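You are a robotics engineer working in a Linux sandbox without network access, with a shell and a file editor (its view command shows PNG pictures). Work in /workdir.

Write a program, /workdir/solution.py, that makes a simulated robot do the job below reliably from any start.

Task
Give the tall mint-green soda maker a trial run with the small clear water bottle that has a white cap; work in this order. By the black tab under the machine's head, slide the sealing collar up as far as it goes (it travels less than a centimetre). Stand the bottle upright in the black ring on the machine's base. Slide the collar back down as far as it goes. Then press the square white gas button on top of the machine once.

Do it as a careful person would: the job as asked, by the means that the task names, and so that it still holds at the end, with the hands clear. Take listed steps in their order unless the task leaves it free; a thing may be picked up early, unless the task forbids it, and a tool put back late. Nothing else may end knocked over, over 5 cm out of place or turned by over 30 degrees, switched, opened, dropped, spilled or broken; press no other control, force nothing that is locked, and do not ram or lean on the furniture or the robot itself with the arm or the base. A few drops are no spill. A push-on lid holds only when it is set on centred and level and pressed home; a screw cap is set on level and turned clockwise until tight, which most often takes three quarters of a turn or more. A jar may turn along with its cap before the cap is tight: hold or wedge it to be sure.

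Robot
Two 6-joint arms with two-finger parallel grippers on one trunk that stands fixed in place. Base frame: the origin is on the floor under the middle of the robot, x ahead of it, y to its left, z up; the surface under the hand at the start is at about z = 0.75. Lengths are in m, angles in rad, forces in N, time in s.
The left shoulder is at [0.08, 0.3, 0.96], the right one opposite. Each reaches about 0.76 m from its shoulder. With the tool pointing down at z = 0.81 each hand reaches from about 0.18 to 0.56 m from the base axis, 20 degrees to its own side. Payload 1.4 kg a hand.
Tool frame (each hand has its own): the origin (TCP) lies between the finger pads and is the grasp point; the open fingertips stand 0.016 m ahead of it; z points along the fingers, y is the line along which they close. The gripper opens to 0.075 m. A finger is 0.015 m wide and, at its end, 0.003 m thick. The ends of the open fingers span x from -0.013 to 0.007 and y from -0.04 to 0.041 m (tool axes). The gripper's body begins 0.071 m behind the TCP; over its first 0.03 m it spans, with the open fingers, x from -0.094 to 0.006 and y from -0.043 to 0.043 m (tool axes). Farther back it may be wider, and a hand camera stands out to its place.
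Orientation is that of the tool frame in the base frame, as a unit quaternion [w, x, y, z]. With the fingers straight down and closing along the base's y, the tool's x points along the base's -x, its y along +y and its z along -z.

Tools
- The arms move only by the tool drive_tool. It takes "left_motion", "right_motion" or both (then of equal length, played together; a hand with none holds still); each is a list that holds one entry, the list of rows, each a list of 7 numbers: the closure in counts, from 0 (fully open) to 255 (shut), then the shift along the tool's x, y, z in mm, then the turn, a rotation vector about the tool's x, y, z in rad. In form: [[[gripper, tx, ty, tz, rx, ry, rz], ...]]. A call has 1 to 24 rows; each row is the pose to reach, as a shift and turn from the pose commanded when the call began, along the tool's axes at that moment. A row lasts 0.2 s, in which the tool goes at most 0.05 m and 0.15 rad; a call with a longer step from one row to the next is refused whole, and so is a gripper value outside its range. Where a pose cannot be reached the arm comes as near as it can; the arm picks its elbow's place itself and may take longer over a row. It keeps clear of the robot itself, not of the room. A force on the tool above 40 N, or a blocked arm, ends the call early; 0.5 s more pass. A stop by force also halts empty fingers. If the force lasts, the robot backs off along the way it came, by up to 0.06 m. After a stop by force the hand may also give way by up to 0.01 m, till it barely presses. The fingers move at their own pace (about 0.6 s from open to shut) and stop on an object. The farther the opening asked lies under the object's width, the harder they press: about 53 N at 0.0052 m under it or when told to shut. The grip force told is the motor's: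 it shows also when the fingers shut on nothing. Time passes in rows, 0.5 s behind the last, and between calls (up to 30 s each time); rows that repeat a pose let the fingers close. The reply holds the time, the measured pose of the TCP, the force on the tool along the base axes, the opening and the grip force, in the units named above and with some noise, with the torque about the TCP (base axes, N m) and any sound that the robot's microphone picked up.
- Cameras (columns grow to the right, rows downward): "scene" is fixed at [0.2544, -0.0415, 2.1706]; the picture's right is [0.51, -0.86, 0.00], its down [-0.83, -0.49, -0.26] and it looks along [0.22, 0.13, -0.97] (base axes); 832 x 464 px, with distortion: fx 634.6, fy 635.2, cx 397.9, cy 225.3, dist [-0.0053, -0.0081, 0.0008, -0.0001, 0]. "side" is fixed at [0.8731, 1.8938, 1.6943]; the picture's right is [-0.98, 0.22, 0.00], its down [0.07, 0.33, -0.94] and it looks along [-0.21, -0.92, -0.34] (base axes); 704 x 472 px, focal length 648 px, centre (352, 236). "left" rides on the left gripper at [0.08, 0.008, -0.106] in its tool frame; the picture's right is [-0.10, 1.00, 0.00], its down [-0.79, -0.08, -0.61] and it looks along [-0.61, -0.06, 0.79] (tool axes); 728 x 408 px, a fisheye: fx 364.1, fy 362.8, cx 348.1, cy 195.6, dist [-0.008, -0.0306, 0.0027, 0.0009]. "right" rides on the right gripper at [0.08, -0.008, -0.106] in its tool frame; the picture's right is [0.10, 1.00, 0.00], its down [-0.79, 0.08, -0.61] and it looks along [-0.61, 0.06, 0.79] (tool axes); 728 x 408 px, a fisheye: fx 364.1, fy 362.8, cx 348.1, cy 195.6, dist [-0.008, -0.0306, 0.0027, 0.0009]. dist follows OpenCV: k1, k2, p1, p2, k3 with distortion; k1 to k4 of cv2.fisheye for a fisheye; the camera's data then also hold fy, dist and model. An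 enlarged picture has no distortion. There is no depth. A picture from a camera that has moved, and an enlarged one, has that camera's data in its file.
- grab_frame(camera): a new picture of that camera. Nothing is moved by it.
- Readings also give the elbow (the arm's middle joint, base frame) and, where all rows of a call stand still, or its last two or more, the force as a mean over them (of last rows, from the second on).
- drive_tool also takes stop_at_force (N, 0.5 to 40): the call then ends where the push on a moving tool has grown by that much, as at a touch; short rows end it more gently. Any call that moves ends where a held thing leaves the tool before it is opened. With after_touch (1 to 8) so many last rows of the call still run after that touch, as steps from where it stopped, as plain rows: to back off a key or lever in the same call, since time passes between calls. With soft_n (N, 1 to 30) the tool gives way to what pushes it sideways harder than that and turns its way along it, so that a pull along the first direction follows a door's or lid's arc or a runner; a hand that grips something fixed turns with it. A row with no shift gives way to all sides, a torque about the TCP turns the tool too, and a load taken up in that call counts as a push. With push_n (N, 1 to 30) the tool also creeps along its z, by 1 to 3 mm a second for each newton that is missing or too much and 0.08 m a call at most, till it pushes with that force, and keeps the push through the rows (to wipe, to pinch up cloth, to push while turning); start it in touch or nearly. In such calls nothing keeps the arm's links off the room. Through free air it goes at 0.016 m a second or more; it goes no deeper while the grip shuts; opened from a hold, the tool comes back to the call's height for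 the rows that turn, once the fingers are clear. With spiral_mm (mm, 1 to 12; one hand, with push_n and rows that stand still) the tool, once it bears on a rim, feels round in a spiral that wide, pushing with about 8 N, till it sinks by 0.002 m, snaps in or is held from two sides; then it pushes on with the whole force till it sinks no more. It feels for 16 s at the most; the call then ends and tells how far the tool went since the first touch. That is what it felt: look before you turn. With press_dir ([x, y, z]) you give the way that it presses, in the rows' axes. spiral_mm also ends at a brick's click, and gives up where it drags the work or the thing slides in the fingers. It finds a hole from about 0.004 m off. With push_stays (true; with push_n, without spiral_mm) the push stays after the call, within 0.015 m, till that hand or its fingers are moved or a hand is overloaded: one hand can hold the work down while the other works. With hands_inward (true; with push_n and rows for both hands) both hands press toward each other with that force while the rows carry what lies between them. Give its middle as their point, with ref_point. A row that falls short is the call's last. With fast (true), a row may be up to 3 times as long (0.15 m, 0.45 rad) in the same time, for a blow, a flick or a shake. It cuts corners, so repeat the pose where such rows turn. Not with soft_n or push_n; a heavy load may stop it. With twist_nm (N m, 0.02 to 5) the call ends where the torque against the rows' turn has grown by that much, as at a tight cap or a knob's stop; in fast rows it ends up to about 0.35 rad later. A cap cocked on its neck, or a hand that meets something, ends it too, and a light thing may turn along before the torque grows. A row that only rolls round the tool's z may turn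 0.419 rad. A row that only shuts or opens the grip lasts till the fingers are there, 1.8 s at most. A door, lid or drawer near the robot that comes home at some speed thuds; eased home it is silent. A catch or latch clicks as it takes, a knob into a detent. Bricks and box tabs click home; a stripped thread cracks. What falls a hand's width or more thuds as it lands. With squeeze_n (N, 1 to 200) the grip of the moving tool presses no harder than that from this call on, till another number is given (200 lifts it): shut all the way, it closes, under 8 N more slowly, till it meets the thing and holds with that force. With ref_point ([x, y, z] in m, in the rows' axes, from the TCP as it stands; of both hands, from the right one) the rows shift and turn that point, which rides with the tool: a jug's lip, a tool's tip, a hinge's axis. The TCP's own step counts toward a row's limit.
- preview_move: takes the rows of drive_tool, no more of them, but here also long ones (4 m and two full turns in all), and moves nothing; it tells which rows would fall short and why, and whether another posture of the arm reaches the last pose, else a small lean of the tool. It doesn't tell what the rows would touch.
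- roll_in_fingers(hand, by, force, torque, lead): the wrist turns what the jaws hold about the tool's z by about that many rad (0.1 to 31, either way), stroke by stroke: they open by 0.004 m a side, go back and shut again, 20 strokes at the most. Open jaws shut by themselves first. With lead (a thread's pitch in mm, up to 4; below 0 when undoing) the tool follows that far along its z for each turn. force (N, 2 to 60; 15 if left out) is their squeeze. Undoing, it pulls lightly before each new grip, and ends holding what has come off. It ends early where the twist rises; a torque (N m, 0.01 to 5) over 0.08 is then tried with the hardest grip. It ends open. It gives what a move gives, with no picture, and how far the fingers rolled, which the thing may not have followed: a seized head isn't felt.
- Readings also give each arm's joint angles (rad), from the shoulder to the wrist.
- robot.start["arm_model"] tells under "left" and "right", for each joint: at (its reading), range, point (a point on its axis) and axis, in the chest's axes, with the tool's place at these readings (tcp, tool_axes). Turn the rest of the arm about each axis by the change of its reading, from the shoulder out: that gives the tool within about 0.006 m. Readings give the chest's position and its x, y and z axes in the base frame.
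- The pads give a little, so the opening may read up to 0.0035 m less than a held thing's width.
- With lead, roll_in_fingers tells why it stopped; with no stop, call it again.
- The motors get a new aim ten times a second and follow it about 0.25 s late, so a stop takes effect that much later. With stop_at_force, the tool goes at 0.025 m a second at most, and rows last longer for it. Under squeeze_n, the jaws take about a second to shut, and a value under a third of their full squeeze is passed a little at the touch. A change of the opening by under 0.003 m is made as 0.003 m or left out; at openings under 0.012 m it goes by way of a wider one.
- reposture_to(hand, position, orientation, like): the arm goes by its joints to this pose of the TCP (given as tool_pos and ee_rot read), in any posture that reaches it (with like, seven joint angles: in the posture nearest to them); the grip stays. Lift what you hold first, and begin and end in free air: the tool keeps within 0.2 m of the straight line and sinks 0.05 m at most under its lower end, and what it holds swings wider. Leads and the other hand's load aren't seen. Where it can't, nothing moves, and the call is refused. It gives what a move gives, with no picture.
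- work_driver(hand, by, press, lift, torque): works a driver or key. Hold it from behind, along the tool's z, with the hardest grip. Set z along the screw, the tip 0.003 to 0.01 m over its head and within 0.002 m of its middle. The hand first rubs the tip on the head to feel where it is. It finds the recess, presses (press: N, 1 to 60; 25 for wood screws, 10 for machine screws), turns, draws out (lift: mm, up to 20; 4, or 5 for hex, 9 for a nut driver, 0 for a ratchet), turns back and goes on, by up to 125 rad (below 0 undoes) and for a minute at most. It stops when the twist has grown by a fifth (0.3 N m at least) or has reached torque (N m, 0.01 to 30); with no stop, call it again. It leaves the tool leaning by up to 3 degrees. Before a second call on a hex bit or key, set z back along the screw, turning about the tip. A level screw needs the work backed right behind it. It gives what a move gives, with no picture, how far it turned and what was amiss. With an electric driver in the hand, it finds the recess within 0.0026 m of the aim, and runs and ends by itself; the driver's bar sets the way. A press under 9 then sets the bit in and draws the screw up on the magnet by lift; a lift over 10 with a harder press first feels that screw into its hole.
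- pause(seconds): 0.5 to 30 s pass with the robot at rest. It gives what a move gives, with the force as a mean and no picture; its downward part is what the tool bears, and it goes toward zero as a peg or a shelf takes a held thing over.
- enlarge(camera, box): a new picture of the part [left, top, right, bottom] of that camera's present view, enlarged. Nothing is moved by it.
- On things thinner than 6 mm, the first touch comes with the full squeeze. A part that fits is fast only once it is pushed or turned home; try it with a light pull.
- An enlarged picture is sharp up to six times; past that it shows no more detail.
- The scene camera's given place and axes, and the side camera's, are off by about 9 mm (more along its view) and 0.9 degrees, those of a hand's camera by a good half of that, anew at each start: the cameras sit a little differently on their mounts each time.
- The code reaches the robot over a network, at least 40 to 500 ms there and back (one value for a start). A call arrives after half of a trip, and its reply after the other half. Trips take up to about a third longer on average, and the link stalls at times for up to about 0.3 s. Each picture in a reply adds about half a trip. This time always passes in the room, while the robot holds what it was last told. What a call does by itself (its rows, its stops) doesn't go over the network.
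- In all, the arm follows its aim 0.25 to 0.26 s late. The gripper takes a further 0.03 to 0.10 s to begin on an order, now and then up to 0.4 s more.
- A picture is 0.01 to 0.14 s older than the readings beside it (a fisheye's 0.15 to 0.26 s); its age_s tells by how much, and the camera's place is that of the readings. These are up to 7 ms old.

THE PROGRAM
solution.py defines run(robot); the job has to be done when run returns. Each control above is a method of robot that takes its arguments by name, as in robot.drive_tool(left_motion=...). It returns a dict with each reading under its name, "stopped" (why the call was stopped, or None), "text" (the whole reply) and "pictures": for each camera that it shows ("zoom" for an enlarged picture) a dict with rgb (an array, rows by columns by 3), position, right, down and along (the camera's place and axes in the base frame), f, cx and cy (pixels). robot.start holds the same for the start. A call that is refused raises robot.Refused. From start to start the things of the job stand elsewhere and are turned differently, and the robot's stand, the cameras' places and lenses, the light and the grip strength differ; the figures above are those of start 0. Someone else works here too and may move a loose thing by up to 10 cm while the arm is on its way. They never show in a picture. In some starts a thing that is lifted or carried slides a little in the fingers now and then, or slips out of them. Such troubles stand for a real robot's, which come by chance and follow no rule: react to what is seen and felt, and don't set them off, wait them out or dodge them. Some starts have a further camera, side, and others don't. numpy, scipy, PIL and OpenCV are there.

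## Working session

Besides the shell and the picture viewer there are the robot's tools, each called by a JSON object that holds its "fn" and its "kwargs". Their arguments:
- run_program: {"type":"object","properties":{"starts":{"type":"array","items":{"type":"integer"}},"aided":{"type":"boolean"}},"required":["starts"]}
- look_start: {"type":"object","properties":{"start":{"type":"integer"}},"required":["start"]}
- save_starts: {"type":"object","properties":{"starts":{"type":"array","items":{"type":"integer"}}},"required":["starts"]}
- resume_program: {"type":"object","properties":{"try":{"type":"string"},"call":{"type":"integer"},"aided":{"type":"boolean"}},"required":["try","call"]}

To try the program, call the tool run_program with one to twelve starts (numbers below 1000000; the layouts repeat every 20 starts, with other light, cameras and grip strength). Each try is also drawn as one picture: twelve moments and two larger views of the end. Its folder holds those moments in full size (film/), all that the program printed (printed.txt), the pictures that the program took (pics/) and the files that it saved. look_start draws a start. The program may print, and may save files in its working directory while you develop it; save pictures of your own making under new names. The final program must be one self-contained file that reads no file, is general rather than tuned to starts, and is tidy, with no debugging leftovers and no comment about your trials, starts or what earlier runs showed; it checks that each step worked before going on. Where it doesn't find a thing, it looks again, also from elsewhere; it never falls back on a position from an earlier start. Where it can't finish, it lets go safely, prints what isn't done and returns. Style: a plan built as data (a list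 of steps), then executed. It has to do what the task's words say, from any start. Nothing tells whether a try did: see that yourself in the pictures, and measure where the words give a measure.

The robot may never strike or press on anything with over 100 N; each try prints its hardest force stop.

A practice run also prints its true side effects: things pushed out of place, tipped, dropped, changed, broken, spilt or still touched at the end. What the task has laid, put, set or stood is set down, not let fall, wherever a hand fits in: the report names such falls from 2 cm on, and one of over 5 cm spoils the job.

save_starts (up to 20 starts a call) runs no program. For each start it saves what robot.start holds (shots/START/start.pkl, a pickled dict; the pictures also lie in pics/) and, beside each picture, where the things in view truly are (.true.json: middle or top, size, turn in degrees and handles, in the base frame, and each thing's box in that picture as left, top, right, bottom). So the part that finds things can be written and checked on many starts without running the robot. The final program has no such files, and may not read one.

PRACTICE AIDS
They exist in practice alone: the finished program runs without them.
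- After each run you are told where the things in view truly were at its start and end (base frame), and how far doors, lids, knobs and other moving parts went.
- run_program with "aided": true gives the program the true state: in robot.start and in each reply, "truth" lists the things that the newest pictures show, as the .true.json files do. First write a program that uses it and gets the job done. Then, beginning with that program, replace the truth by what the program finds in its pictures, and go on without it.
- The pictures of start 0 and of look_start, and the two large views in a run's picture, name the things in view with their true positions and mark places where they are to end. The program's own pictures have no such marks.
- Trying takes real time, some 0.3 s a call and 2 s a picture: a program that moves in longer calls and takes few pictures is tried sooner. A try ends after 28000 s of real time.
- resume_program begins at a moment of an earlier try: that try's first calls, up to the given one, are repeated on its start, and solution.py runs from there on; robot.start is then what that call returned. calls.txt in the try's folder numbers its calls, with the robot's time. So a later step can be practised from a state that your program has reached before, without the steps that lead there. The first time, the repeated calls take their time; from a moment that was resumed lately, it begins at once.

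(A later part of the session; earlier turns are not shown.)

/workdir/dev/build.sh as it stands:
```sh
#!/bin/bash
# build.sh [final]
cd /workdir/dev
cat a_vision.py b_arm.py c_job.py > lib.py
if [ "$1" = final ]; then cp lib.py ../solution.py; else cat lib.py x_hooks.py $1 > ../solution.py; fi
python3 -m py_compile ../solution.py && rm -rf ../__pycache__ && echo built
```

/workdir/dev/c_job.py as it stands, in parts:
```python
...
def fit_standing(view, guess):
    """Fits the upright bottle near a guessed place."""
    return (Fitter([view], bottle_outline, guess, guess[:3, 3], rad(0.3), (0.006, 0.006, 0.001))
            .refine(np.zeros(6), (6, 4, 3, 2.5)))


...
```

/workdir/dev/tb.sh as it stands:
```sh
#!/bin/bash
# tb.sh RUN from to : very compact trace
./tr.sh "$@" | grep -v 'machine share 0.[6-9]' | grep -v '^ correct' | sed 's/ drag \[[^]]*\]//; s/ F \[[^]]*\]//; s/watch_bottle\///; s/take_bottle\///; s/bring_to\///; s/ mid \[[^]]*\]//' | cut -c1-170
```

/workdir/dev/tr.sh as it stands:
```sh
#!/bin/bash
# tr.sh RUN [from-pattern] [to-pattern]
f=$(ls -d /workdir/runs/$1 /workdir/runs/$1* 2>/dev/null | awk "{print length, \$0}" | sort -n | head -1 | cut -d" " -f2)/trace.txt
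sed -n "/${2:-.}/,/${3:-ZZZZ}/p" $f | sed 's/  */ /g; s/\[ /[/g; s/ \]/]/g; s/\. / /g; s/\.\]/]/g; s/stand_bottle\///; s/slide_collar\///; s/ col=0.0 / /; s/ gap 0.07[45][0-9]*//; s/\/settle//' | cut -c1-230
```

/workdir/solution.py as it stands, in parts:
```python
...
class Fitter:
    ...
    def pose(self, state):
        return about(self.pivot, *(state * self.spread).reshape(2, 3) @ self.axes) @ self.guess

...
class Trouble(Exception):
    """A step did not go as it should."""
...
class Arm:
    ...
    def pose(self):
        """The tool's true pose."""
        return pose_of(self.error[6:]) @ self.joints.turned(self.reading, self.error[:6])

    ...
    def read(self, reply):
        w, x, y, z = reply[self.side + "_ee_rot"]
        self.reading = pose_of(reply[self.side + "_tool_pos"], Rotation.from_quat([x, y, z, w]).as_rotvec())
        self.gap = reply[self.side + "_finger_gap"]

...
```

```bash
cd /workdir/dev && cat c_job.py
```

```text
# ---------------------------------------------------------------- the job

# How far a hand may be off when it looks: turn and shift.
WIDE, FAIR, FINE = (rad(4), 0.016), (rad(1.8), 0.006), (rad(1), 0.003)

TAB_MIDDLE = np.array([-0.06, 0.0, 0.239])

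# Where the hand takes the bottle, and how high over the machine's base it carries it.
GRASP_HEIGHT, GRASP_DEPTH, GRASP_PITCH, CARRY_HEIGHT = 0.095, 0.008, rad(15), 0.017

# Forces, in newtons.
BOTTLE_SQUEEZE, TAB_SQUEEZE = 25, 50
BUTTON_PUSH, FIRM_PUSH, MOST_PUSH = 9, 20, 32

# The bottle goes into the ring along this heading, from a gate this far before it.
RING_HEADING, GATE = rad(50), 0.135


def backed(pose, back, rise=0.0):
    """A tool pose drawn back level, against its heading, and raised."""
    return pose_of(Z * rise - back * ahead(bearing(pose[:3, 2]))) @ pose


def grasp_pose(foot, heading, pitch):
    """A flatter hand takes the bottle higher up, which keeps its camera off the table."""
    height = GRASP_HEIGHT + 0.1 * (GRASP_PITCH - pitch)
    return facing(foot + Z * height + GRASP_DEPTH * ahead(heading), heading, pitch)


def fit_standing(view, guess):
    """Fits the upright bottle near a guessed place."""
    return (Fitter([view], bottle_outline, guess, guess[:3, 3], rad(0.3), (0.006, 0.006, 0.001))
            .refine(np.zeros(6), (6, 4, 3, 2.5)))


def evidence(fits):
    """How well several views bear out one pose; the best of them counts double."""
    shares = [fit.share for fit in fits]
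    return sum(shares) + max(shares)


class Job:
    """What is known of the things, and the steps that act on them.

    machine and bottle are their poses; held is the bottle's pose in the right hand, while it is there.
    """

    def __init__(self, robot):
        self.robot, self.arms = robot, []
        self.arms += [Arm(robot, side, self.arms) for side in ("left", "right")]
        self.left, self.right = self.arms
        self.machine = self.scene_place = None
        self.bottle = self.from_above = self.held = None
        self.grasp_height = self.collar_height = 0.0
        self.clicks_before_button = None

    @property
    def clicks(self):
        return sum(arm.clicks for arm in self.arms)

    @property
    def ring(self):
        return self.machine[:3, 3]

    # ------------------------------------------------------------ looking

    def scene_view(self):
        view = View(self.robot.grab_frame(camera="scene")["pictures"]["scene"])
        if self.scene_place is not None:
            view.place = self.scene_place
        return view

    def look_round(self, arm):
        """Views from a hand at rest, and from there turned either way."""
        for turn in rad([0, -22, 22]):
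            arm.travel(moved(arm.rest, Z * turn, 0))
            yield arm.look()

    def find_machine(self):
        """Searches the view from above and, failing that, views from the hands."""
        for view in chain([self.scene_view()], self.look_round(self.right), self.look_round(self.left)):
            lean = 3 if view.fisheye else 1
            fits = [Fitter([view], machine_outline, guess, carry(guess, Z * 0.15), rad([lean, lean, 5]), 0.01).best()
                    for guess in likely_machines(view)]
            fits = [fit for fit in fits if fit.share > (0.6 if view.fisheye else 0.44) and fit.hits > 45]
            if fits:
                pose = max(fits, key=lambda fit: fit.merit).pose
                motion = levelling(pose, view.eye, TABLE_Z + BASE_THICKNESS)
                self.machine, self.scene_place = motion @ pose, None if view.fisheye else motion @ view.place
                return
        raise Trouble("the soda maker isn't seen")

    def align(self, arm, view, spread):
        """Tells from the machine in a view where the hand truly is; False if it doesn't show."""
        outline = machine_outline
        if self.bottle is not None:
            outline = machine_beside(carry(inverse(self.machine), self.bottle[:3, 3]))
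        fit = Fitter([view], outline, self.machine, arm.place, *spread).best()
        if fit.share < 0.6 and spread != WIDE:
            farther = Fitter([view], outline, self.machine, arm.place, *WIDE).best()
            fit = farther if farther.hits > 1.2 * fit.hits else fit
        if fit.share < 0.48 or fit.hits < 60:
            return False
        arm.correct(self.machine @ inverse(fit.pose), view)
        return True

    def locate(self, arm, spread):
        """Looks at the machine with a hand, to tell where that hand truly is."""
        view = arm.look()
        if not self.align(arm, view, spread):
            raise Trouble(f"the {arm.side} hand doesn't see the soda maker where it was")
        return view

    # ------------------------------------------------------------ pushing

    def push_home(self, arm, sign, clicks, holder=None):
        """Pushes up or down, harder and harder, until there are more clicks than so many.

        A click can go unheard, so a push that has used all the force allowed is home too.
        """
        arm.brace()
        for force in range(3, MOST_PUSH, 2):
            clicked = self.clicks > clicks
            if holder and force - 6 > -holder.load:
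                holder.push(6 - force)
            if force < FIRM_PUSH:
                arm.push(sign * force)
            if clicked or force >= FIRM_PUSH and not self.attempt(arm.push, sign * force):
                return

    # ------------------------------------------------------------ the collar

    def measure_collar(self, view):
        """How far the collar stands above its lowest place."""
        fits = [Fitter([view], collar_outline, self.machine @ pose_of(Z * height), view.eye, 1e-4,
                       (0.001, 0.001, 0.0015)).refine(np.zeros(6), (4, 3, 2.5))
                for height in np.linspace(0, COLLAR_TRAVEL, 3)]
        fit = max(fits, key=lambda fit: fit.hits)
        if fit.share < 0.25:
            raise Trouble("the collar's tab isn't seen")
        self.collar_height = carry(inverse(self.machine), fit.pose[:3, 3])[2]

    def hold_base(self):
        """Sets the left fingertips in the ring, so that the machine can't tip backward."""
        left = self.left
        hold = self.machine @ sideways((-0.012, 0.02, 0.007), rad(-55), rad(33))
        far, low, over = backed(hold, 0.15, 0.125), backed(hold, 0.07, 0.04), backed(hold, 0, 0.02)
        left.travel(far)
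        self.locate(left, WIDE)
        left.exits = [(0.0, low), (0.0, far)]
        left.travel(low)
        left.grip(0.0, squeeze_n=30)
        self.locate(left, FAIR)
        left.exits.insert(0, (0.0, over))
        left.settle(over, 0.004)
        left.nudge(hold, 0.008)
        left.brace()
        left.push(-5)

    def face_tab(self):
        """Brings the right hand in front of the tab; gives the pose in which to pinch it."""
        right = self.right
        standoff = self.machine @ sideways((-0.16, -0.04, 0.27), rad(6), rad(12))
        right.travel(standoff)
        right.exits = [(FULL_GAP, standoff)]
        self.locate(right, WIDE)
        for heading in rad(np.arange(-6, 40, 3)):
            pinch = self.machine @ sideways(TAB_MIDDLE, heading, 0)
            beyond = pose_of(self.machine[:3, :3] @ (0.015, 0.02, 0.01)) @ pinch
            if right.margin(beyond) > 0.3 and right.reaches(backed(beyond, 0.07), beyond):
                right.travel(backed(pinch, 0.055))
                self.measure_collar(self.locate(right, FAIR))
                return pose_of(Z * self.collar_height) @ pinch
        raise Trouble("the tab is out of reach")

    def slide_collar(self, height):
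        """Pinches the tab and slides the collar till it clicks at one end of its travel."""
        right, up = self.right, height > 0
        if up:
            self.hold_base()
        pinch, clicks = self.face_tab(), self.clicks
        if abs(self.collar_height - height) < 0.0015:
            return
        right.grip(0.034)
        right.settle(backed(pinch, 0.04), 0.004)
        right.exits.insert(0, (0.03, backed(pinch, 0.055)))
        right.settle(pinch, 0.004)
        right.grip(0.0, rest=6, squeeze_n=TAB_SQUEEZE)
        if not 0.002 < right.gap < 0.008:
            raise Trouble("the fingers missed the tab")
        self.push_home(right, 1 if up else -1, clicks, self.left if up else None)
        right.ease()
        right.exits[0] = (0.03, backed(right.pose, 0.055))
        right.back_out()
        right.grip(FULL_GAP)
        self.measure_collar(self.locate(right, FAIR))
        if abs(self.collar_height - height) > 0.0025:
            raise Trouble("the collar isn't at the end of its travel")

    # ------------------------------------------------------------ taking the bottle

    def off_base(self, spots):
        """How far spots lie beside the machine's base."""
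        return box_distance(carry(inverse(self.machine), spots) * (1, 1, 0), BASE)

    def standing_room(self):
        """The spots on the table and on the machine's base at which the bottle could stand."""
        spots = table_spots()
        spots[self.off_base(spots) == 0, 2] = self.ring[2]
        return spots[box_distance(carry(inverse(self.machine), spots), COLUMN) > BOTTLE_RADIUS]

    def find_bottle(self):
        """Searches the views from above and from the right hand, which first takes its bearings."""
        right, self.bottle = self.right, None
        place = right.rest[:3, 3]
        right.travel(facing(place, bearing(carry(self.machine, 0.03 * X) - place), rad(50)))
        self.locate(right, WIDE)
        for view in self.look_round(right):
            self.align(right, view, FINE)
            views, spots = [self.scene_view(), view], self.standing_room()
            guesses = [guess for each in views for guess in likely_bottles(each, spots)] + [pose_of(self.ring)]
            fits = max(([fit_standing(each, guess) for each in views] for guess in guesses), key=evidence)
            if evidence(fits) > 1.62:
                foot = max(fits, key=lambda fit: fit.share).pose[:3, 3]
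                self.bottle = pose_of([*foot[:2], TABLE_Z if self.off_base(foot) else self.ring[2]])
                self.from_above = fits[0].pose
                return
        raise Trouble("no standing bottle is seen")

    def check_unmoved(self):
        """Makes sure that the view from above doesn't show the bottle elsewhere than it did."""
        view, spots, was = self.scene_view(), self.standing_room(), self.from_above[:3, 3]
        guesses = likely_bottles(view, spots[np.linalg.norm(spots - was, axis=1) < 0.115])
        fit = max((fit_standing(view, guess) for guess in [self.from_above] + guesses), key=lambda fit: fit.share)
        if fit.share > 0.48 and np.linalg.norm(fit.pose[:3, 3] - was) > 0.012:
            raise Trouble("the bottle has been moved")

    def clearance(self, tool):
        """How far the open hand stays from the machine in a pose."""
        edge = np.concatenate([np.linspace(a, b, 8) for a, b in zip(HAND, HAND[1:])])
        points = carry(inverse(self.machine) @ tool, np.concatenate([edge * (1, y, 1) for y in (1, -1)]))
        return min(box_distance(points, box).min() for box in (BASE, COLUMN, HEAD, np.add(TAB, Z * COLLAR_TRAVEL)))

    def ring_poses(self):
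        """For each pitch that serves, the right hand's pose at the ring, turned away from the tab."""
        for pitch in rad([15, 11, 7]):
            for heading in rad([60, 56, 52, 48, 44]):
                place = self.machine @ grasp_pose(np.zeros(3), heading, pitch)
                if self.right.margin(backed(place, -0.015, CARRY_HEIGHT), backed(place, GATE, CARRY_HEIGHT)) > 0.25:
                    yield pitch, place
                    break

    def plan_grasp(self):
        """The heading and pitch in which the right hand takes the bottle most easily, and its pose at the ring."""
        foot = self.bottle[:3, 3]
        radial = bearing(foot - self.right.joints.points[0])
        choices = []
        for turn, (pitch, place) in product(rad(np.arange(-24, 61, 12)), self.ring_poses()):
            grasp = grasp_pose(foot, radial + turn, pitch)
            poses = backed(grasp, 0.11, 0.03), backed(grasp, 0.07), backed(grasp, -0.005, 0.02)
            room, clearance = self.right.margin(*poses), min(map(self.clearance, poses))
            if room > 0 and clearance > 0.003:
                clearance = min(clearance, 0.03) + min(self.clearance(backed(place, 0, CARRY_HEIGHT)), 0.01)
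                ease = min(room, 0.25) + 14 * clearance - 0.1 * abs(turn) - 0.8 * abs(pitch - GRASP_PITCH)
                choices.append((ease, poses, (radial + turn, pitch, place)))
        for _, poses, plan in sorted(choices, key=lambda choice: -choice[0])[:8]:
            if self.right.reaches(*poses):
                return plan
        raise Trouble("the bottle is out of reach")

    def sight_bottle(self, lean):
        """Looks from close by and notes where the bottle stands; it shows the hand what is upright."""
        self.check_unmoved()
        view = self.right.look()
        fit = Fitter([view], bottle_outline, self.bottle, view.eye, lean, (0.008, 0.008, 0.004)).best()
        if fit.share < 0.33:
            raise Trouble("the bottle isn't where it was")
        motion = levelling(fit.pose, view.eye, self.bottle[2, 3])
        self.right.correct(motion, view)
        self.bottle = pose_of((motion @ fit.pose)[:3, 3])

    def take_bottle(self, heading, pitch):
        """Grips the bottle from the side."""
        right = self.right

        def grasp(back=0.0, rise=0.0):
            return backed(grasp_pose(self.bottle[:3, 3], heading, pitch), back, rise)

        turn, shift = way(right.pose, grasp(0.11, 0.03))
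        right.travel(moved(right.pose, turn / 2, shift / 2))
        self.check_unmoved()
        right.travel(grasp(0.11, 0.03))
        right.exits = [(FULL_GAP, grasp(0.11, 0.03))]
        self.sight_bottle(rad(1.8))
        right.settle(grasp(0.07), 0.003)
        right.exits.insert(0, (FULL_GAP, grasp(0.07)))
        self.sight_bottle(rad(1))
        right.settle(grasp(0.042), 0.003)
        right.settle(grasp(), 0.003)
        right.grip(0.0, rest=6, squeeze_n=BOTTLE_SQUEEZE)
        if not self.grips_bottle():
            raise Trouble("the fingers missed the bottle")
        self.held = inverse(right.pose) @ self.bottle
        self.grasp_height = inverse(self.held)[2, 3]

    def grips_bottle(self):
        return abs(self.right.gap - 2 * BOTTLE_RADIUS + 0.004) < 0.007

    # ------------------------------------------------------------ carrying the bottle

    def holding(self, near, foot):
        """The tool pose, near another, in which the held bottle is upright with its foot at a place."""
        bottle = near @ self.held
        upright = levelling(bottle, bottle[:3, 3], foot[2])
        return pose_of([*(foot - bottle[:3, 3])[:2], 0]) @ upright @ near

    def held_foot(self, height):
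        """The place at some height over the machine's base, straight above or below the held bottle."""
        return np.array([*(self.right.pose @ self.held)[:2, 3], self.ring[2] + height])

    def before_ring(self, distance, height):
        """A place on the line along which the bottle goes into the ring."""
        return carry(self.machine, Z * height - distance * ahead(RING_HEADING))

    def lift(self):
        """Takes up the bottle's weight and raises it just over the height of the ring."""
        right, foot = self.right, self.held_foot(CARRY_HEIGHT)
        right.brace()
        right.push(BOTTLE_WEIGHT)
        right.close_in(self.holding(right.pose, foot), 0.004)

    def lower(self, near, foot):
        """Sets the held bottle down at a place, till its weight is off the hand."""
        right = self.right
        right.close_in(self.holding(near, foot + Z * 0.006), 0.003)
        right.nudge(self.holding(near, foot - Z * 0.004), 0.004)
        right.brace()
        right.push(-1)
        standing = right.pose @ self.held
        standing[2, 3] = foot[2]
        self.held = inverse(right.pose) @ standing

    def turn_watch(self, foot):
        """Sets the left hand so that it sees a place near the ring between its fingers."""
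        station = carry(self.machine, Z * 0.15 - 0.27 * ahead(rad(-62)))
        heading = bearing(foot - station) + rad(2)
        self.left.travel(facing(station + 0.105 * ahead(heading), heading, rad(50)))
        self.locate(self.left, WIDE)

    def watch_bottle(self):
        """Notes the bottle's pose as the left hand sees it; in the right hand it can swing one way, and slide."""
        leans, shifts = rad([1.5, 1.5, 0.01]), (0.006, 0.006, 0.002)
        if self.held is not None:
            leans, shifts = rad([0.2, 2, 0.01]), (0.009, 0.009, 0.015)
            self.bottle = self.right.pose @ self.held
        view = self.locate(self.left, FINE)
        fit = Fitter([view], bottle_outline, self.bottle, carry(self.bottle, Z * GRASP_HEIGHT), leans, shifts,
                     bearing(self.right.pose[:3, 2])).best()
        if fit.share < 0.38:
            raise Trouble("the bottle isn't seen at the machine")
        self.bottle = fit.pose
        if self.held is not None:
            self.held = inverse(self.right.pose) @ self.bottle

    def bring_to(self, near, foot, tolerance):
        """Moves the held bottle until the left hand sees it upright with its foot at a place."""
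        for _ in range(5):
            self.right.close_in(self.holding(near, foot), 0.003, 0.01)
            self.watch_bottle()
            if inverse(self.held)[2, 3] > self.grasp_height + 0.016:
                raise Trouble("the bottle has slid down in the fingers")
            miss = self.bottle[:3, 3] - foot
            if np.hypot(*miss[:2]) < tolerance and abs(miss[2]) < 0.006 and lean_of(self.bottle) < rad(3):
                return
        raise Trouble("the bottle doesn't stay straight in the fingers")

    def off_centre(self):
        return np.hypot(*(self.bottle[:3, 3] - self.ring)[:2])

    def stands_in_ring(self):
        self.watch_bottle()
        return self.off_centre() < 0.007 and lean_of(self.bottle) < rad(2.5)

    def let_go(self):
        """Opens the right hand and draws it back from the bottle."""
        pose, self.held = self.right.pose, None
        self.right.exits = [(FULL_GAP, backed(pose, 0.07)), (FULL_GAP, backed(pose, 0.12, 0.03))]
        self.right.leave()

    def stand_bottle(self):
        """Carries the bottle low over the table and into the ring, while the left hand watches."""
        self.find_bottle()
        near = self.off_centre() < GATE / 2
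        self.turn_watch(self.before_ring(0 if near else GATE, 0))
        if near and self.stands_in_ring():
            return
        heading, pitch, place = self.plan_grasp()
        self.take_bottle(heading, pitch)
        self.lift()
        if not near:
            self.right.travel(self.holding(place, self.before_ring(GATE, CARRY_HEIGHT)), step=0.01)
            self.bring_to(place, self.before_ring(GATE, CARRY_HEIGHT), 0.015)
            self.turn_watch(self.ring)
        for again in range(3):
            if again:
                self.lift()
            self.bring_to(place, self.before_ring(0, CARRY_HEIGHT), 0.004)
            self.lower(place, self.ring)
            self.watch_bottle()
            if self.off_centre() < 0.005 and self.bottle[2, 3] < self.ring[2] + 0.004:
                break
        self.let_go()
        if not self.stands_in_ring():
            raise Trouble("the bottle doesn't stand in the middle of the ring")

    def set_bottle_down(self):
        """Stands the held bottle where it is safe: in the ring if it is there, else on the table."""
        pose, foot = self.right.pose, self.held_foot(0)
        if np.linalg.norm(foot - self.ring) > 0.015:
            if self.off_base(foot) < BOTTLE_RADIUS + 0.01:
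                self.lift()
                foot = self.before_ring(GATE, CARRY_HEIGHT)
                self.right.travel(self.holding(pose, foot), step=0.01)
            foot[2] = TABLE_Z
        self.lower(pose, foot)

    # ------------------------------------------------------------ the button

    def press_button(self):
        """Presses the button with the tips of the shut left fingers, unless it has clicked already."""
        if self.clicks_before_button is None:
            self.clicks_before_button = self.clicks
        if self.clicks > self.clicks_before_button:
            return
        left, heading = self.left, rad(-30)
        top = np.array([0.008, 0.0, BUTTON[1][2]]) - 0.016 * ahead(heading)
        touch = self.machine @ sideways(top + Z * 0.011, heading, rad(23))
        left.travel(backed(touch, 0.16, 0.02), backed(touch, 0.1, 0.04))
        left.exits = [(0.0, backed(touch, 0.16, 0.03))]
        self.locate(left, WIDE)
        left.grip(0.0, squeeze_n=30)
        left.nudge(backed(touch, 0.03, 0.03), 0.02)
        self.locate(left, FAIR)
        left.exits.insert(0, (0.0, backed(touch, 0.01, 0.03)))
        left.settle(backed(touch, 0, 0.02), 0.004)
        left.nudge(touch, 0.006)
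        self.push_home(left, -1, self.clicks_before_button)
        if 0 < -left.load < BUTTON_PUSH:
            left.push(-BUTTON_PUSH)

    # ------------------------------------------------------------ between steps

    def attempt(self, action, *arguments):
        """Whether an action goes through; if not, tells why."""
        try:
            action(*arguments)
        except (Trouble, self.robot.Refused, np.linalg.LinAlgError) as trouble:
            print(f"Trouble: {trouble}.")
            return False
        return True

    def withdraw(self):
        """Sets down what is held and brings both hands to rest; False if one doesn't get there."""
        if self.held is not None:
            if self.grips_bottle():
                self.attempt(self.set_bottle_down)
            self.attempt(self.let_go)
        return any(all([self.attempt(self.right.leave), self.attempt(self.left.leave)]) for _ in range(4))

    def survey(self):
        """Starts afresh from what the cameras show now."""
        for arm in self.arms:
            arm.forget()
        self.find_machine()


Step = namedtuple("Step", "name action arguments tries")

PLAN = [
    Step("find the soda maker", Job.find_machine, (), 2),
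    Step("slide the collar up", Job.slide_collar, (COLLAR_TRAVEL,), 4),
    Step("stand the bottle in the ring", Job.stand_bottle, (), 8),
    Step("slide the collar down", Job.slide_collar, (0.0,), 4),
    Step("press the gas button", Job.press_button, (), 3),
]


def perform(job, step):
    """Tries a step until it is done; the hands come to rest after each try."""
    for again in range(step.tries):
        done = (not again or job.attempt(job.survey)) and job.attempt(step.action, job, *step.arguments)
        if not job.withdraw():
            print("The hands don't get back to rest.")
        if done:
            return True
    return False


def run(robot):
    job = Job(robot)
    for number, step in enumerate(PLAN):
        if not perform(job, step):
            print("Not done:", "; ".join(step.name for step in PLAN[number:]))
            return
        print("Done:", step.name)
```

```bash
cd /workdir/dev && ./tb.sh 019_start43 | head -170 | tail -95
```

```text
#141 194 r withdraw/let_go/leave nudge [-161.1 -193.4 125.6] miss [-0.6 0.4 0.6] 0.4 B=[-92 -100 -14]/0
#143 198 r withdraw/let_go/leave travel [-321.5 -430.3 275.9] miss [0.3 2 -0.1] 0.6 B=[-92 -100 -14]/0
#145 201 l withdraw/leave travel [-317.9 167 275.7] miss [2.5 -0.7 -0.3] 0.8 B=[-92 -100 -14]/0
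 view 16 scene machine share 0.18 hits 45 
#148 206 r find_bottle travel [-322.2 -433.9 274.8] miss [-0.1 -0.3 -1.2] 0.3 B=[-92 -100 -14]/0
#151 210 r find_bottle/look_round travel [-321.8 -433.5 277.8] miss [0.3 0.1 1.8] 0.2 B=[-92 -100 -14]/0
 view 18 r find_bottle/look_round machine share 0.54 hits 101 
 view 18 r find_bottle/look_round machine share 0.55 hits 103 
 found bottle [-90.5 -100.7 -14] B=[-92 -100 -14]/0
 candidates [(0.66, 0.78), (0.24, 0.19), (0.3, 0.2), (0.34, 0.49), (0.07, 0.32), (0.28, 0.47), (0.66, 0.78), (0.2, 0.31), (0.27, 0.43)]
#155 217 l turn_watch travel [-113.8 139.2 153.5] miss [-2.9 4.6 3.5] 0.8 B=[-92 -100 -14]/0
#159 222 r take_bottle travel [-249.7 -294.9 204.9] miss [-1.4 0.4 3.6] 0.3 B=[-92 -100 -14]/0
 above 21 [(0.67, 0), (0.66, 0), (0.22, 110), (0.19, 79), (0.21, 31)]
#162 226 r take_bottle travel [-175.4 -158.8 127.6] miss [0.1 -1.8 2.7] 0.5 B=[-92 -100 -14]/0
 above 22 [(0.67, 0), (0.67, 0), (0.22, 110), (0.2, 79), (0.23, 57)]
 view 23 r sight_bottle bottle share 0.58 hits 57 foot [-92.8 -96.4 -8.4] lean 1.1 B=[-92 -100 -14]/0
#166 230 r take_bottle nudge [-145.6 -132.2 93.8] miss [-0.9 -0.2 -1.2] 0.2 B=[-92 -100 -14]/0
 above 24 [(0.7, 0), (0.7, 0), (0.31, 98), (0.22, 110), (0.2, 79)]
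 view 25 r sight_bottle bottle share 0.56 hits 59 foot [-96.8 -100.2 -15.8] lean 0.8 B=[-92 -100 -14]/0
#170 234 r take_bottle nudge [-124.7 -120 92.7] miss [0.1 -1.3 -2.2] 0.4 B=[-92 -100 -14]/0
#172 237 r take_bottle nudge [-90 -95.1 96.3] miss [-0.3 0.4 1.3] 0.3 B=[-92 -100 -14]/0
#174 240 r take_bottle grip [-89.5 -95.9 96.2] gap 0.0588 B=[-92 -99 -14]/0
#176 243 r lift push [-88.6 -96.3 99.1] load 5.0 rise 2.9 gap 0.0585 B=[-92 -99 -14]/0
#178 245 r lift nudge [-89 -96.3 127.3] miss [0.5 -0.3 0.1] 0.3 gap 0.0585 B=[-92 -100 13]/0
#180 249 r stand_bottle travel [-84.5 -95.7 133.6] miss [-2.5 1.3 6.5] 0.8 gap 0.0585 B=[-88 -98 21]/0
#182 251 r bring_to nudge [-80.9 -97.1 127.6] miss [1.1 -0 0.4] 0.1 gap 0.0585 B=[-84 -99 15]/1
 view 26 l locate bottle share 0.71 hits 94 foot [-86.1 -103.2 15.4] lean 1.6 B=[-84 -99 15]/1
#185 255 l turn_watch travel [-76.6 149.1 154.9] miss [-2.3 1.6 4.9] 0.4 B=[-84 -99 15]/1
#188 260 r bring_to nudge [5.3 4.2 130.5] miss [2 0.5 1.2] 0.5 gap 0.0585 B=[6 0 15]/1
 view 28 l locate bottle share 0.63 hits 83 foot [9.5 0.7 14.9] lean 1.1 B=[7 0 15]/1
>>> Trouble: the bottle has slid down in the fingers.
#191 264 r withdraw/set_bottle_down/lower nudge [8.4 6.2 126.5] miss [1.4 0.6 4.9] 0.5 gap 0.0585 B=[10 2 11]/0
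#193 266 r withdraw/set_bottle_down/lower nudge [8.2 6.6 126] miss [1.1 1 4.4] 0.4 gap 0.0585 B=[9 2 10]/1
#195 267 r withdraw/set_bottle_down/lower nudge [6.3 5.6 117.9] miss [-0.7 -0 -3.7] 0.5 gap 0.0585 B=[7 1 2]/1
#197 270 r withdraw/set_bottle_down/lower nudge [6.6 6.3 121.2] miss [-0.4 0.7 -0.4] 0.3 gap 0.0585 B=[7 2 4]/0
#199 273 r withdraw/set_bottle_down/lower nudge [9.6 7.1 124.3] miss [2.6 1.5 12.7] 1.4 gap 0.0585 B=[11 3 9]/1
#201 276 r withdraw/set_bottle_down/lower push [6.8 7 112.9] load -1.0 rise -11.5 gap 0.0588 B=[8 2 -0]/0
#203 278 r withdraw/let_go/leave push [6.8 6.8 112.5] load 0.0 rise -0.4 gap 0.0588 B=[9 2 -0]/0
#205 280 r withdraw/let_go/leave grip [7.1 6.3 112.8] B=[8 2 -0]/0
#207 283 r withdraw/let_go/leave nudge [-33.9 -51.3 106.6] miss [-1.4 -0.4 -6.3] 0.9 B=[7 1 -0]/0
#209 286 r withdraw/let_go/leave nudge [-60.7 -91.4 142.9] miss [-0.1 0.9 -0] 0.4 B=[7 1 -0]/0
#211 291 r withdraw/let_go/leave travel [-322.3 -429.1 271.5] miss [-0.2 4.5 -4.5] 1.0 B=[7 1 -0]/0
#213 295 l withdraw/leave travel [-316.3 164.4 278] miss [4.6 -2 2] 0.8 B=[7 1 -0]/0
 view 29 scene machine share 0.18 hits 45 
#216 300 r find_bottle travel [-322.6 -431.8 275.1] miss [-1.2 0.3 -0.9] 0.5 B=[7 1 -0]/0
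#219 304 r find_bottle/look_round travel [-321.6 -432 276.4] miss [-0.2 0.1 0.4] 0.3 B=[7 1 -0]/0
 found bottle [0.3 -8.1 0] B=[7 1 -0]/0
 candidates [(0.47, 0.84), (0.32, 0.16), (0.29, 0.16), (0.24, 0.17), (0.09, 0.51), (0.17, 0.46), (0.22, 0.38), (0.14, 0.3), (0.46, 0.83)]
#223 310 l turn_watch travel [-75.4 149 152.9] miss [-1.2 1.5 2.9] 0.6 B=[7 1 -0]/0
 view 34 l stands_in_ring/locate bottle share 0.62 hits 82 foot [8.1 0.8 -0.3] lean 0.2 B=[7 1 -0]/0
#228 316 r take_bottle travel [-182.3 -263.4 210.8] miss [-0.1 -3.3 3.2] 0.8 B=[7 1 -0]/0
 above 35 [(0.47, 0), (0.47, 0), (0.32, 96), (0.38, 38), (0.33, 37)]
#231 321 r take_bottle travel [-42.1 -90 141.5] miss [1.1 -2.7 2.9] 0.6 B=[7 1 -0]/0
 above 36 [(0.47, 0), (0.47, 0), (0.32, 96), (0.33, 102), (0.39, 38)]
 view 37 r sight_bottle bottle share 0.59 hits 56 foot [1.5 -5.2 3.5] lean 0.4 B=[7 1 -0]/0
#235 325 r take_bottle nudge [-29.8 -59.8 111.2] miss [-0.5 -1 2.6] 0.6 B=[7 1 -0]/0
 above 38 [(0.47, 1), (0.46, 0), (0.49, 99), (0.45, 90), (0.32, 96)]
>>> Trouble: the bottle has been moved.
#238 328 r withdraw/leave nudge [-29.5 -59.2 107.3] miss [-0.3 -0.4 -1.3] 0.3 B=[7 1 -0]/0
#240 330 r withdraw/leave nudge [-43.9 -87.5 133.5] miss [-0.7 -0.1 -5.1] 0.6 B=[7 1 -0]/0
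#242 336 r withdraw/leave travel [-321.3 -428.7 272.5] miss [0.1 3.4 -3.5] 0.8 B=[7 1 -0]/0
#244 339 l withdraw/leave travel [-317.8 167.6 278.1] miss [2.6 -0.3 2.1] 0.9 B=[7 1 -0]/0
 view 39 scene machine share 0.13 hits 26 
 view 39 scene machine share 0.18 hits 45 
#247 344 r find_bottle travel [-322.3 -431.2 274.9] miss [-0.9 0.6 -1.1] 0.3 B=[7 1 -0]/0
#250 348 r find_bottle/look_round travel [-321.5 -432.2 276.6] miss [-0.1 -0.4 0.6] 0.3 B=[7 1 -0]/0
 found bottle [0.4 -7.6 0] B=[7 1 -0]/0
 candidates [(0.47, 0.81), (0.32, 0.22), (0.3, 0.1), (0.24, 0.17), (0.08, 0.47), (0.2, 0.4), (0.22, 0.44), (0.28, 0.46), (0.46, 0.8)]
#254 354 l turn_watch travel [-77.2 149.3 153.4] miss [-3 1.8 3.4] 0.7 B=[7 1 -0]/0
 view 44 l stands_in_ring/locate bottle share 0.61 hits 81 foot [8 1.1 -0.1] lean 0.1 B=[7 1 -0]/0
#259 361 r take_bottle travel [-180.8 -263.8 212.7] miss [1.5 -3.7 4.9] 1.0 B=[7 1 -0]/0
 above 45 [(0.47, 0), (0.47, 0), (0.32, 96), (0.39, 38), (0.34, 37)]
#262 365 r take_bottle travel [-43.8 -91.3 141.8] miss [-0.5 -4.3 2.9] 0.6 B=[7 1 -0]/0
 above 46 [(0.47, 0), (0.47, 0), (0.32, 96), (0.34, 103), (0.39, 38)]
 view 47 r sight_bottle bottle share 0.59 hits 56 foot [1.3 -4.1 4.1] lean 0.4 B=[7 1 -0]/0
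#266 369 r take_bottle nudge [-29.6 -55.5 111.4] miss [-0.1 2.1 2.5] 0.5 B=[7 1 -0]/0
#268 371 r take_bottle nudge [-30.5 -58.8 104.1] miss [-1 -1.1 -4.8] 0.7 B=[7 1 -0]/0
#270 374 r take_bottle nudge [-30.5 -59 106.9] miss [-1 -1.3 -2] 0.4 B=[7 1 -0]/0
 above 48 [(0.45, 0), (0.45, 0), (0.42, 91), (0.32, 96), (0.37, 94)]
 view 49 r sight_bottle bottle share 0.58 hits 62 foot [2.2 -11.1 -1.9] lean 0.6 B=[7 1 -0]/0
#274 378 r take_bottle nudge [-16.7 -39.8 111.7] miss [-1.7 0.3 2.8] 0.4 B=[7 1 -0]/0
#276 380 r take_bottle nudge [-14.5 -39.1 110.4] miss [0.4 1 1.5] 0.3 B=[7 1 -0]/0
#278 382 r take_bottle nudge [6.8 -3.9 110.2] miss [0.7 -0.1 1.3] 0.4 B=[7 1 -0]/0
#280 386 r take_bottle grip [4.7 -1.5 109.3] gap 0.059 B=[8 1 -0]/0
#282 389 r lift push [4.9 -0.8 112.6] load 5.0 rise 3.3 gap 0.059 B=[8 1 -0]/0
#284 391 r lift nudge [3.8 -2.9 115.8] miss [-0.9 -1.5 -10.6] 1.3 gap 0.059 B=[6 -1 1]/2
#286 393 r lift nudge [5.7 -2.1 130.5] miss [0.9 -0.6 4.1] 0.6 gap 0.059 B=[8 0 17]/1
#288 395 r lift nudge [4.6 -1.8 128.7] miss [-0.1 -0.3 2.2] 0.1 gap 0.059 B=[8 1 16]/1
#290 398 r bring_to nudge [3.6 8.6 125.1] miss [0.4 -0.5 -1.3] 0.4 gap 0.059 B=[7 10 12]/1
 view 50 l locate bottle share 0.55 hits 73 foot [8 8.6 12] lean 0.6 B=[7 10 12]/1
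#293 401 r bring_to nudge [-6.9 -2.5 118.6] miss [-2.2 -1.2 -11.5] 1.3 gap 0.059 B=[-7 2 4]/2
#295 403 r bring_to nudge [-5.5 -1.8 126.2] miss [-0.8 -0.5 -3.9] 0.3 gap 0.059 B=[-5 3 12]/1
#297 405 r bring_to nudge [-4.6 -1.6 131.3] miss [0.1 -0.3 1.2] 0.3 gap 0.059 B=[-4 3 17]/0
 view 51 l locate bottle share 0.59 hits 78 foot [-3.3 1.7 16.7] lean 0.5 B=[-4 3 17]/0
#300 409 r lower nudge [-1.6 -1.8 129.1] miss [0.2 2.3 8.5] 1.1 gap 0.059 B=[-1 3 17]/1
```

```bash
cd /workdir/dev && python3 - <<'E'
s=open('c_job.py').read()
old='''        fit = max((fit_standing(view, guess) for guess in [self.from_above] + guesses), key=lambda fit: fit.share)
        if fit.share > 0.48 and np.linalg.norm(fit.pose[:3, 3] - was) > 0.012:
            raise Trouble("the bottle has been moved")
'''
new='''        fits = [fit_standing(view, guess) for guess in [self.from_above] + guesses]
        here = [fit.share for fit in fits if np.linalg.norm(fit.pose[:3, 3] - was) <= 0.012]
        if max(fit.share for fit in fits) > max([0.42] + here) + 0.06:
            raise Trouble("the bottle has been moved")
'''
assert old in s
open('c_job.py','w').write(s.replace(old,new))
E
grep -n "check_unmoved" -A12 x_hooks.py | head -40; ./build.sh final; wc -l ../solution.py; grep -n "truth\|open(\|pickle" ../solution.py
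```

```text
99:_bm = Job.check_unmoved
100-def _bm2(self):
101-    del _FITS[:]
102-    try: _bm(self)
103-    finally: _say('    above', len(LOG) - 1, [(round(float(f.share), 2), round(1000 * float(np.linalg.norm(f.pose[:3, 3] - self.from_above[:3, 3])))) for f in _FITS])
104:Job.check_unmoved = _bm2
105-_init = Job.__init__
106-def _init2(self, robot): STATE['job'] = self; _init(self, robot)
107-Job.__init__ = _init2
108-_print = print
109-def print(*a, **k): _say('>>>', *a); _print('%.0f' % STATE['t'], *a, **k)
110-_run = run
111-def run(robot):
112-    try: _run(_Robot(robot))
113-    finally:
114-        _pk.dump(LOG, open('log.pkl', 'wb')); open('trace.txt', 'w').write('\n'.join(LINES) + '\n')
built
1299 ../solution.py
```

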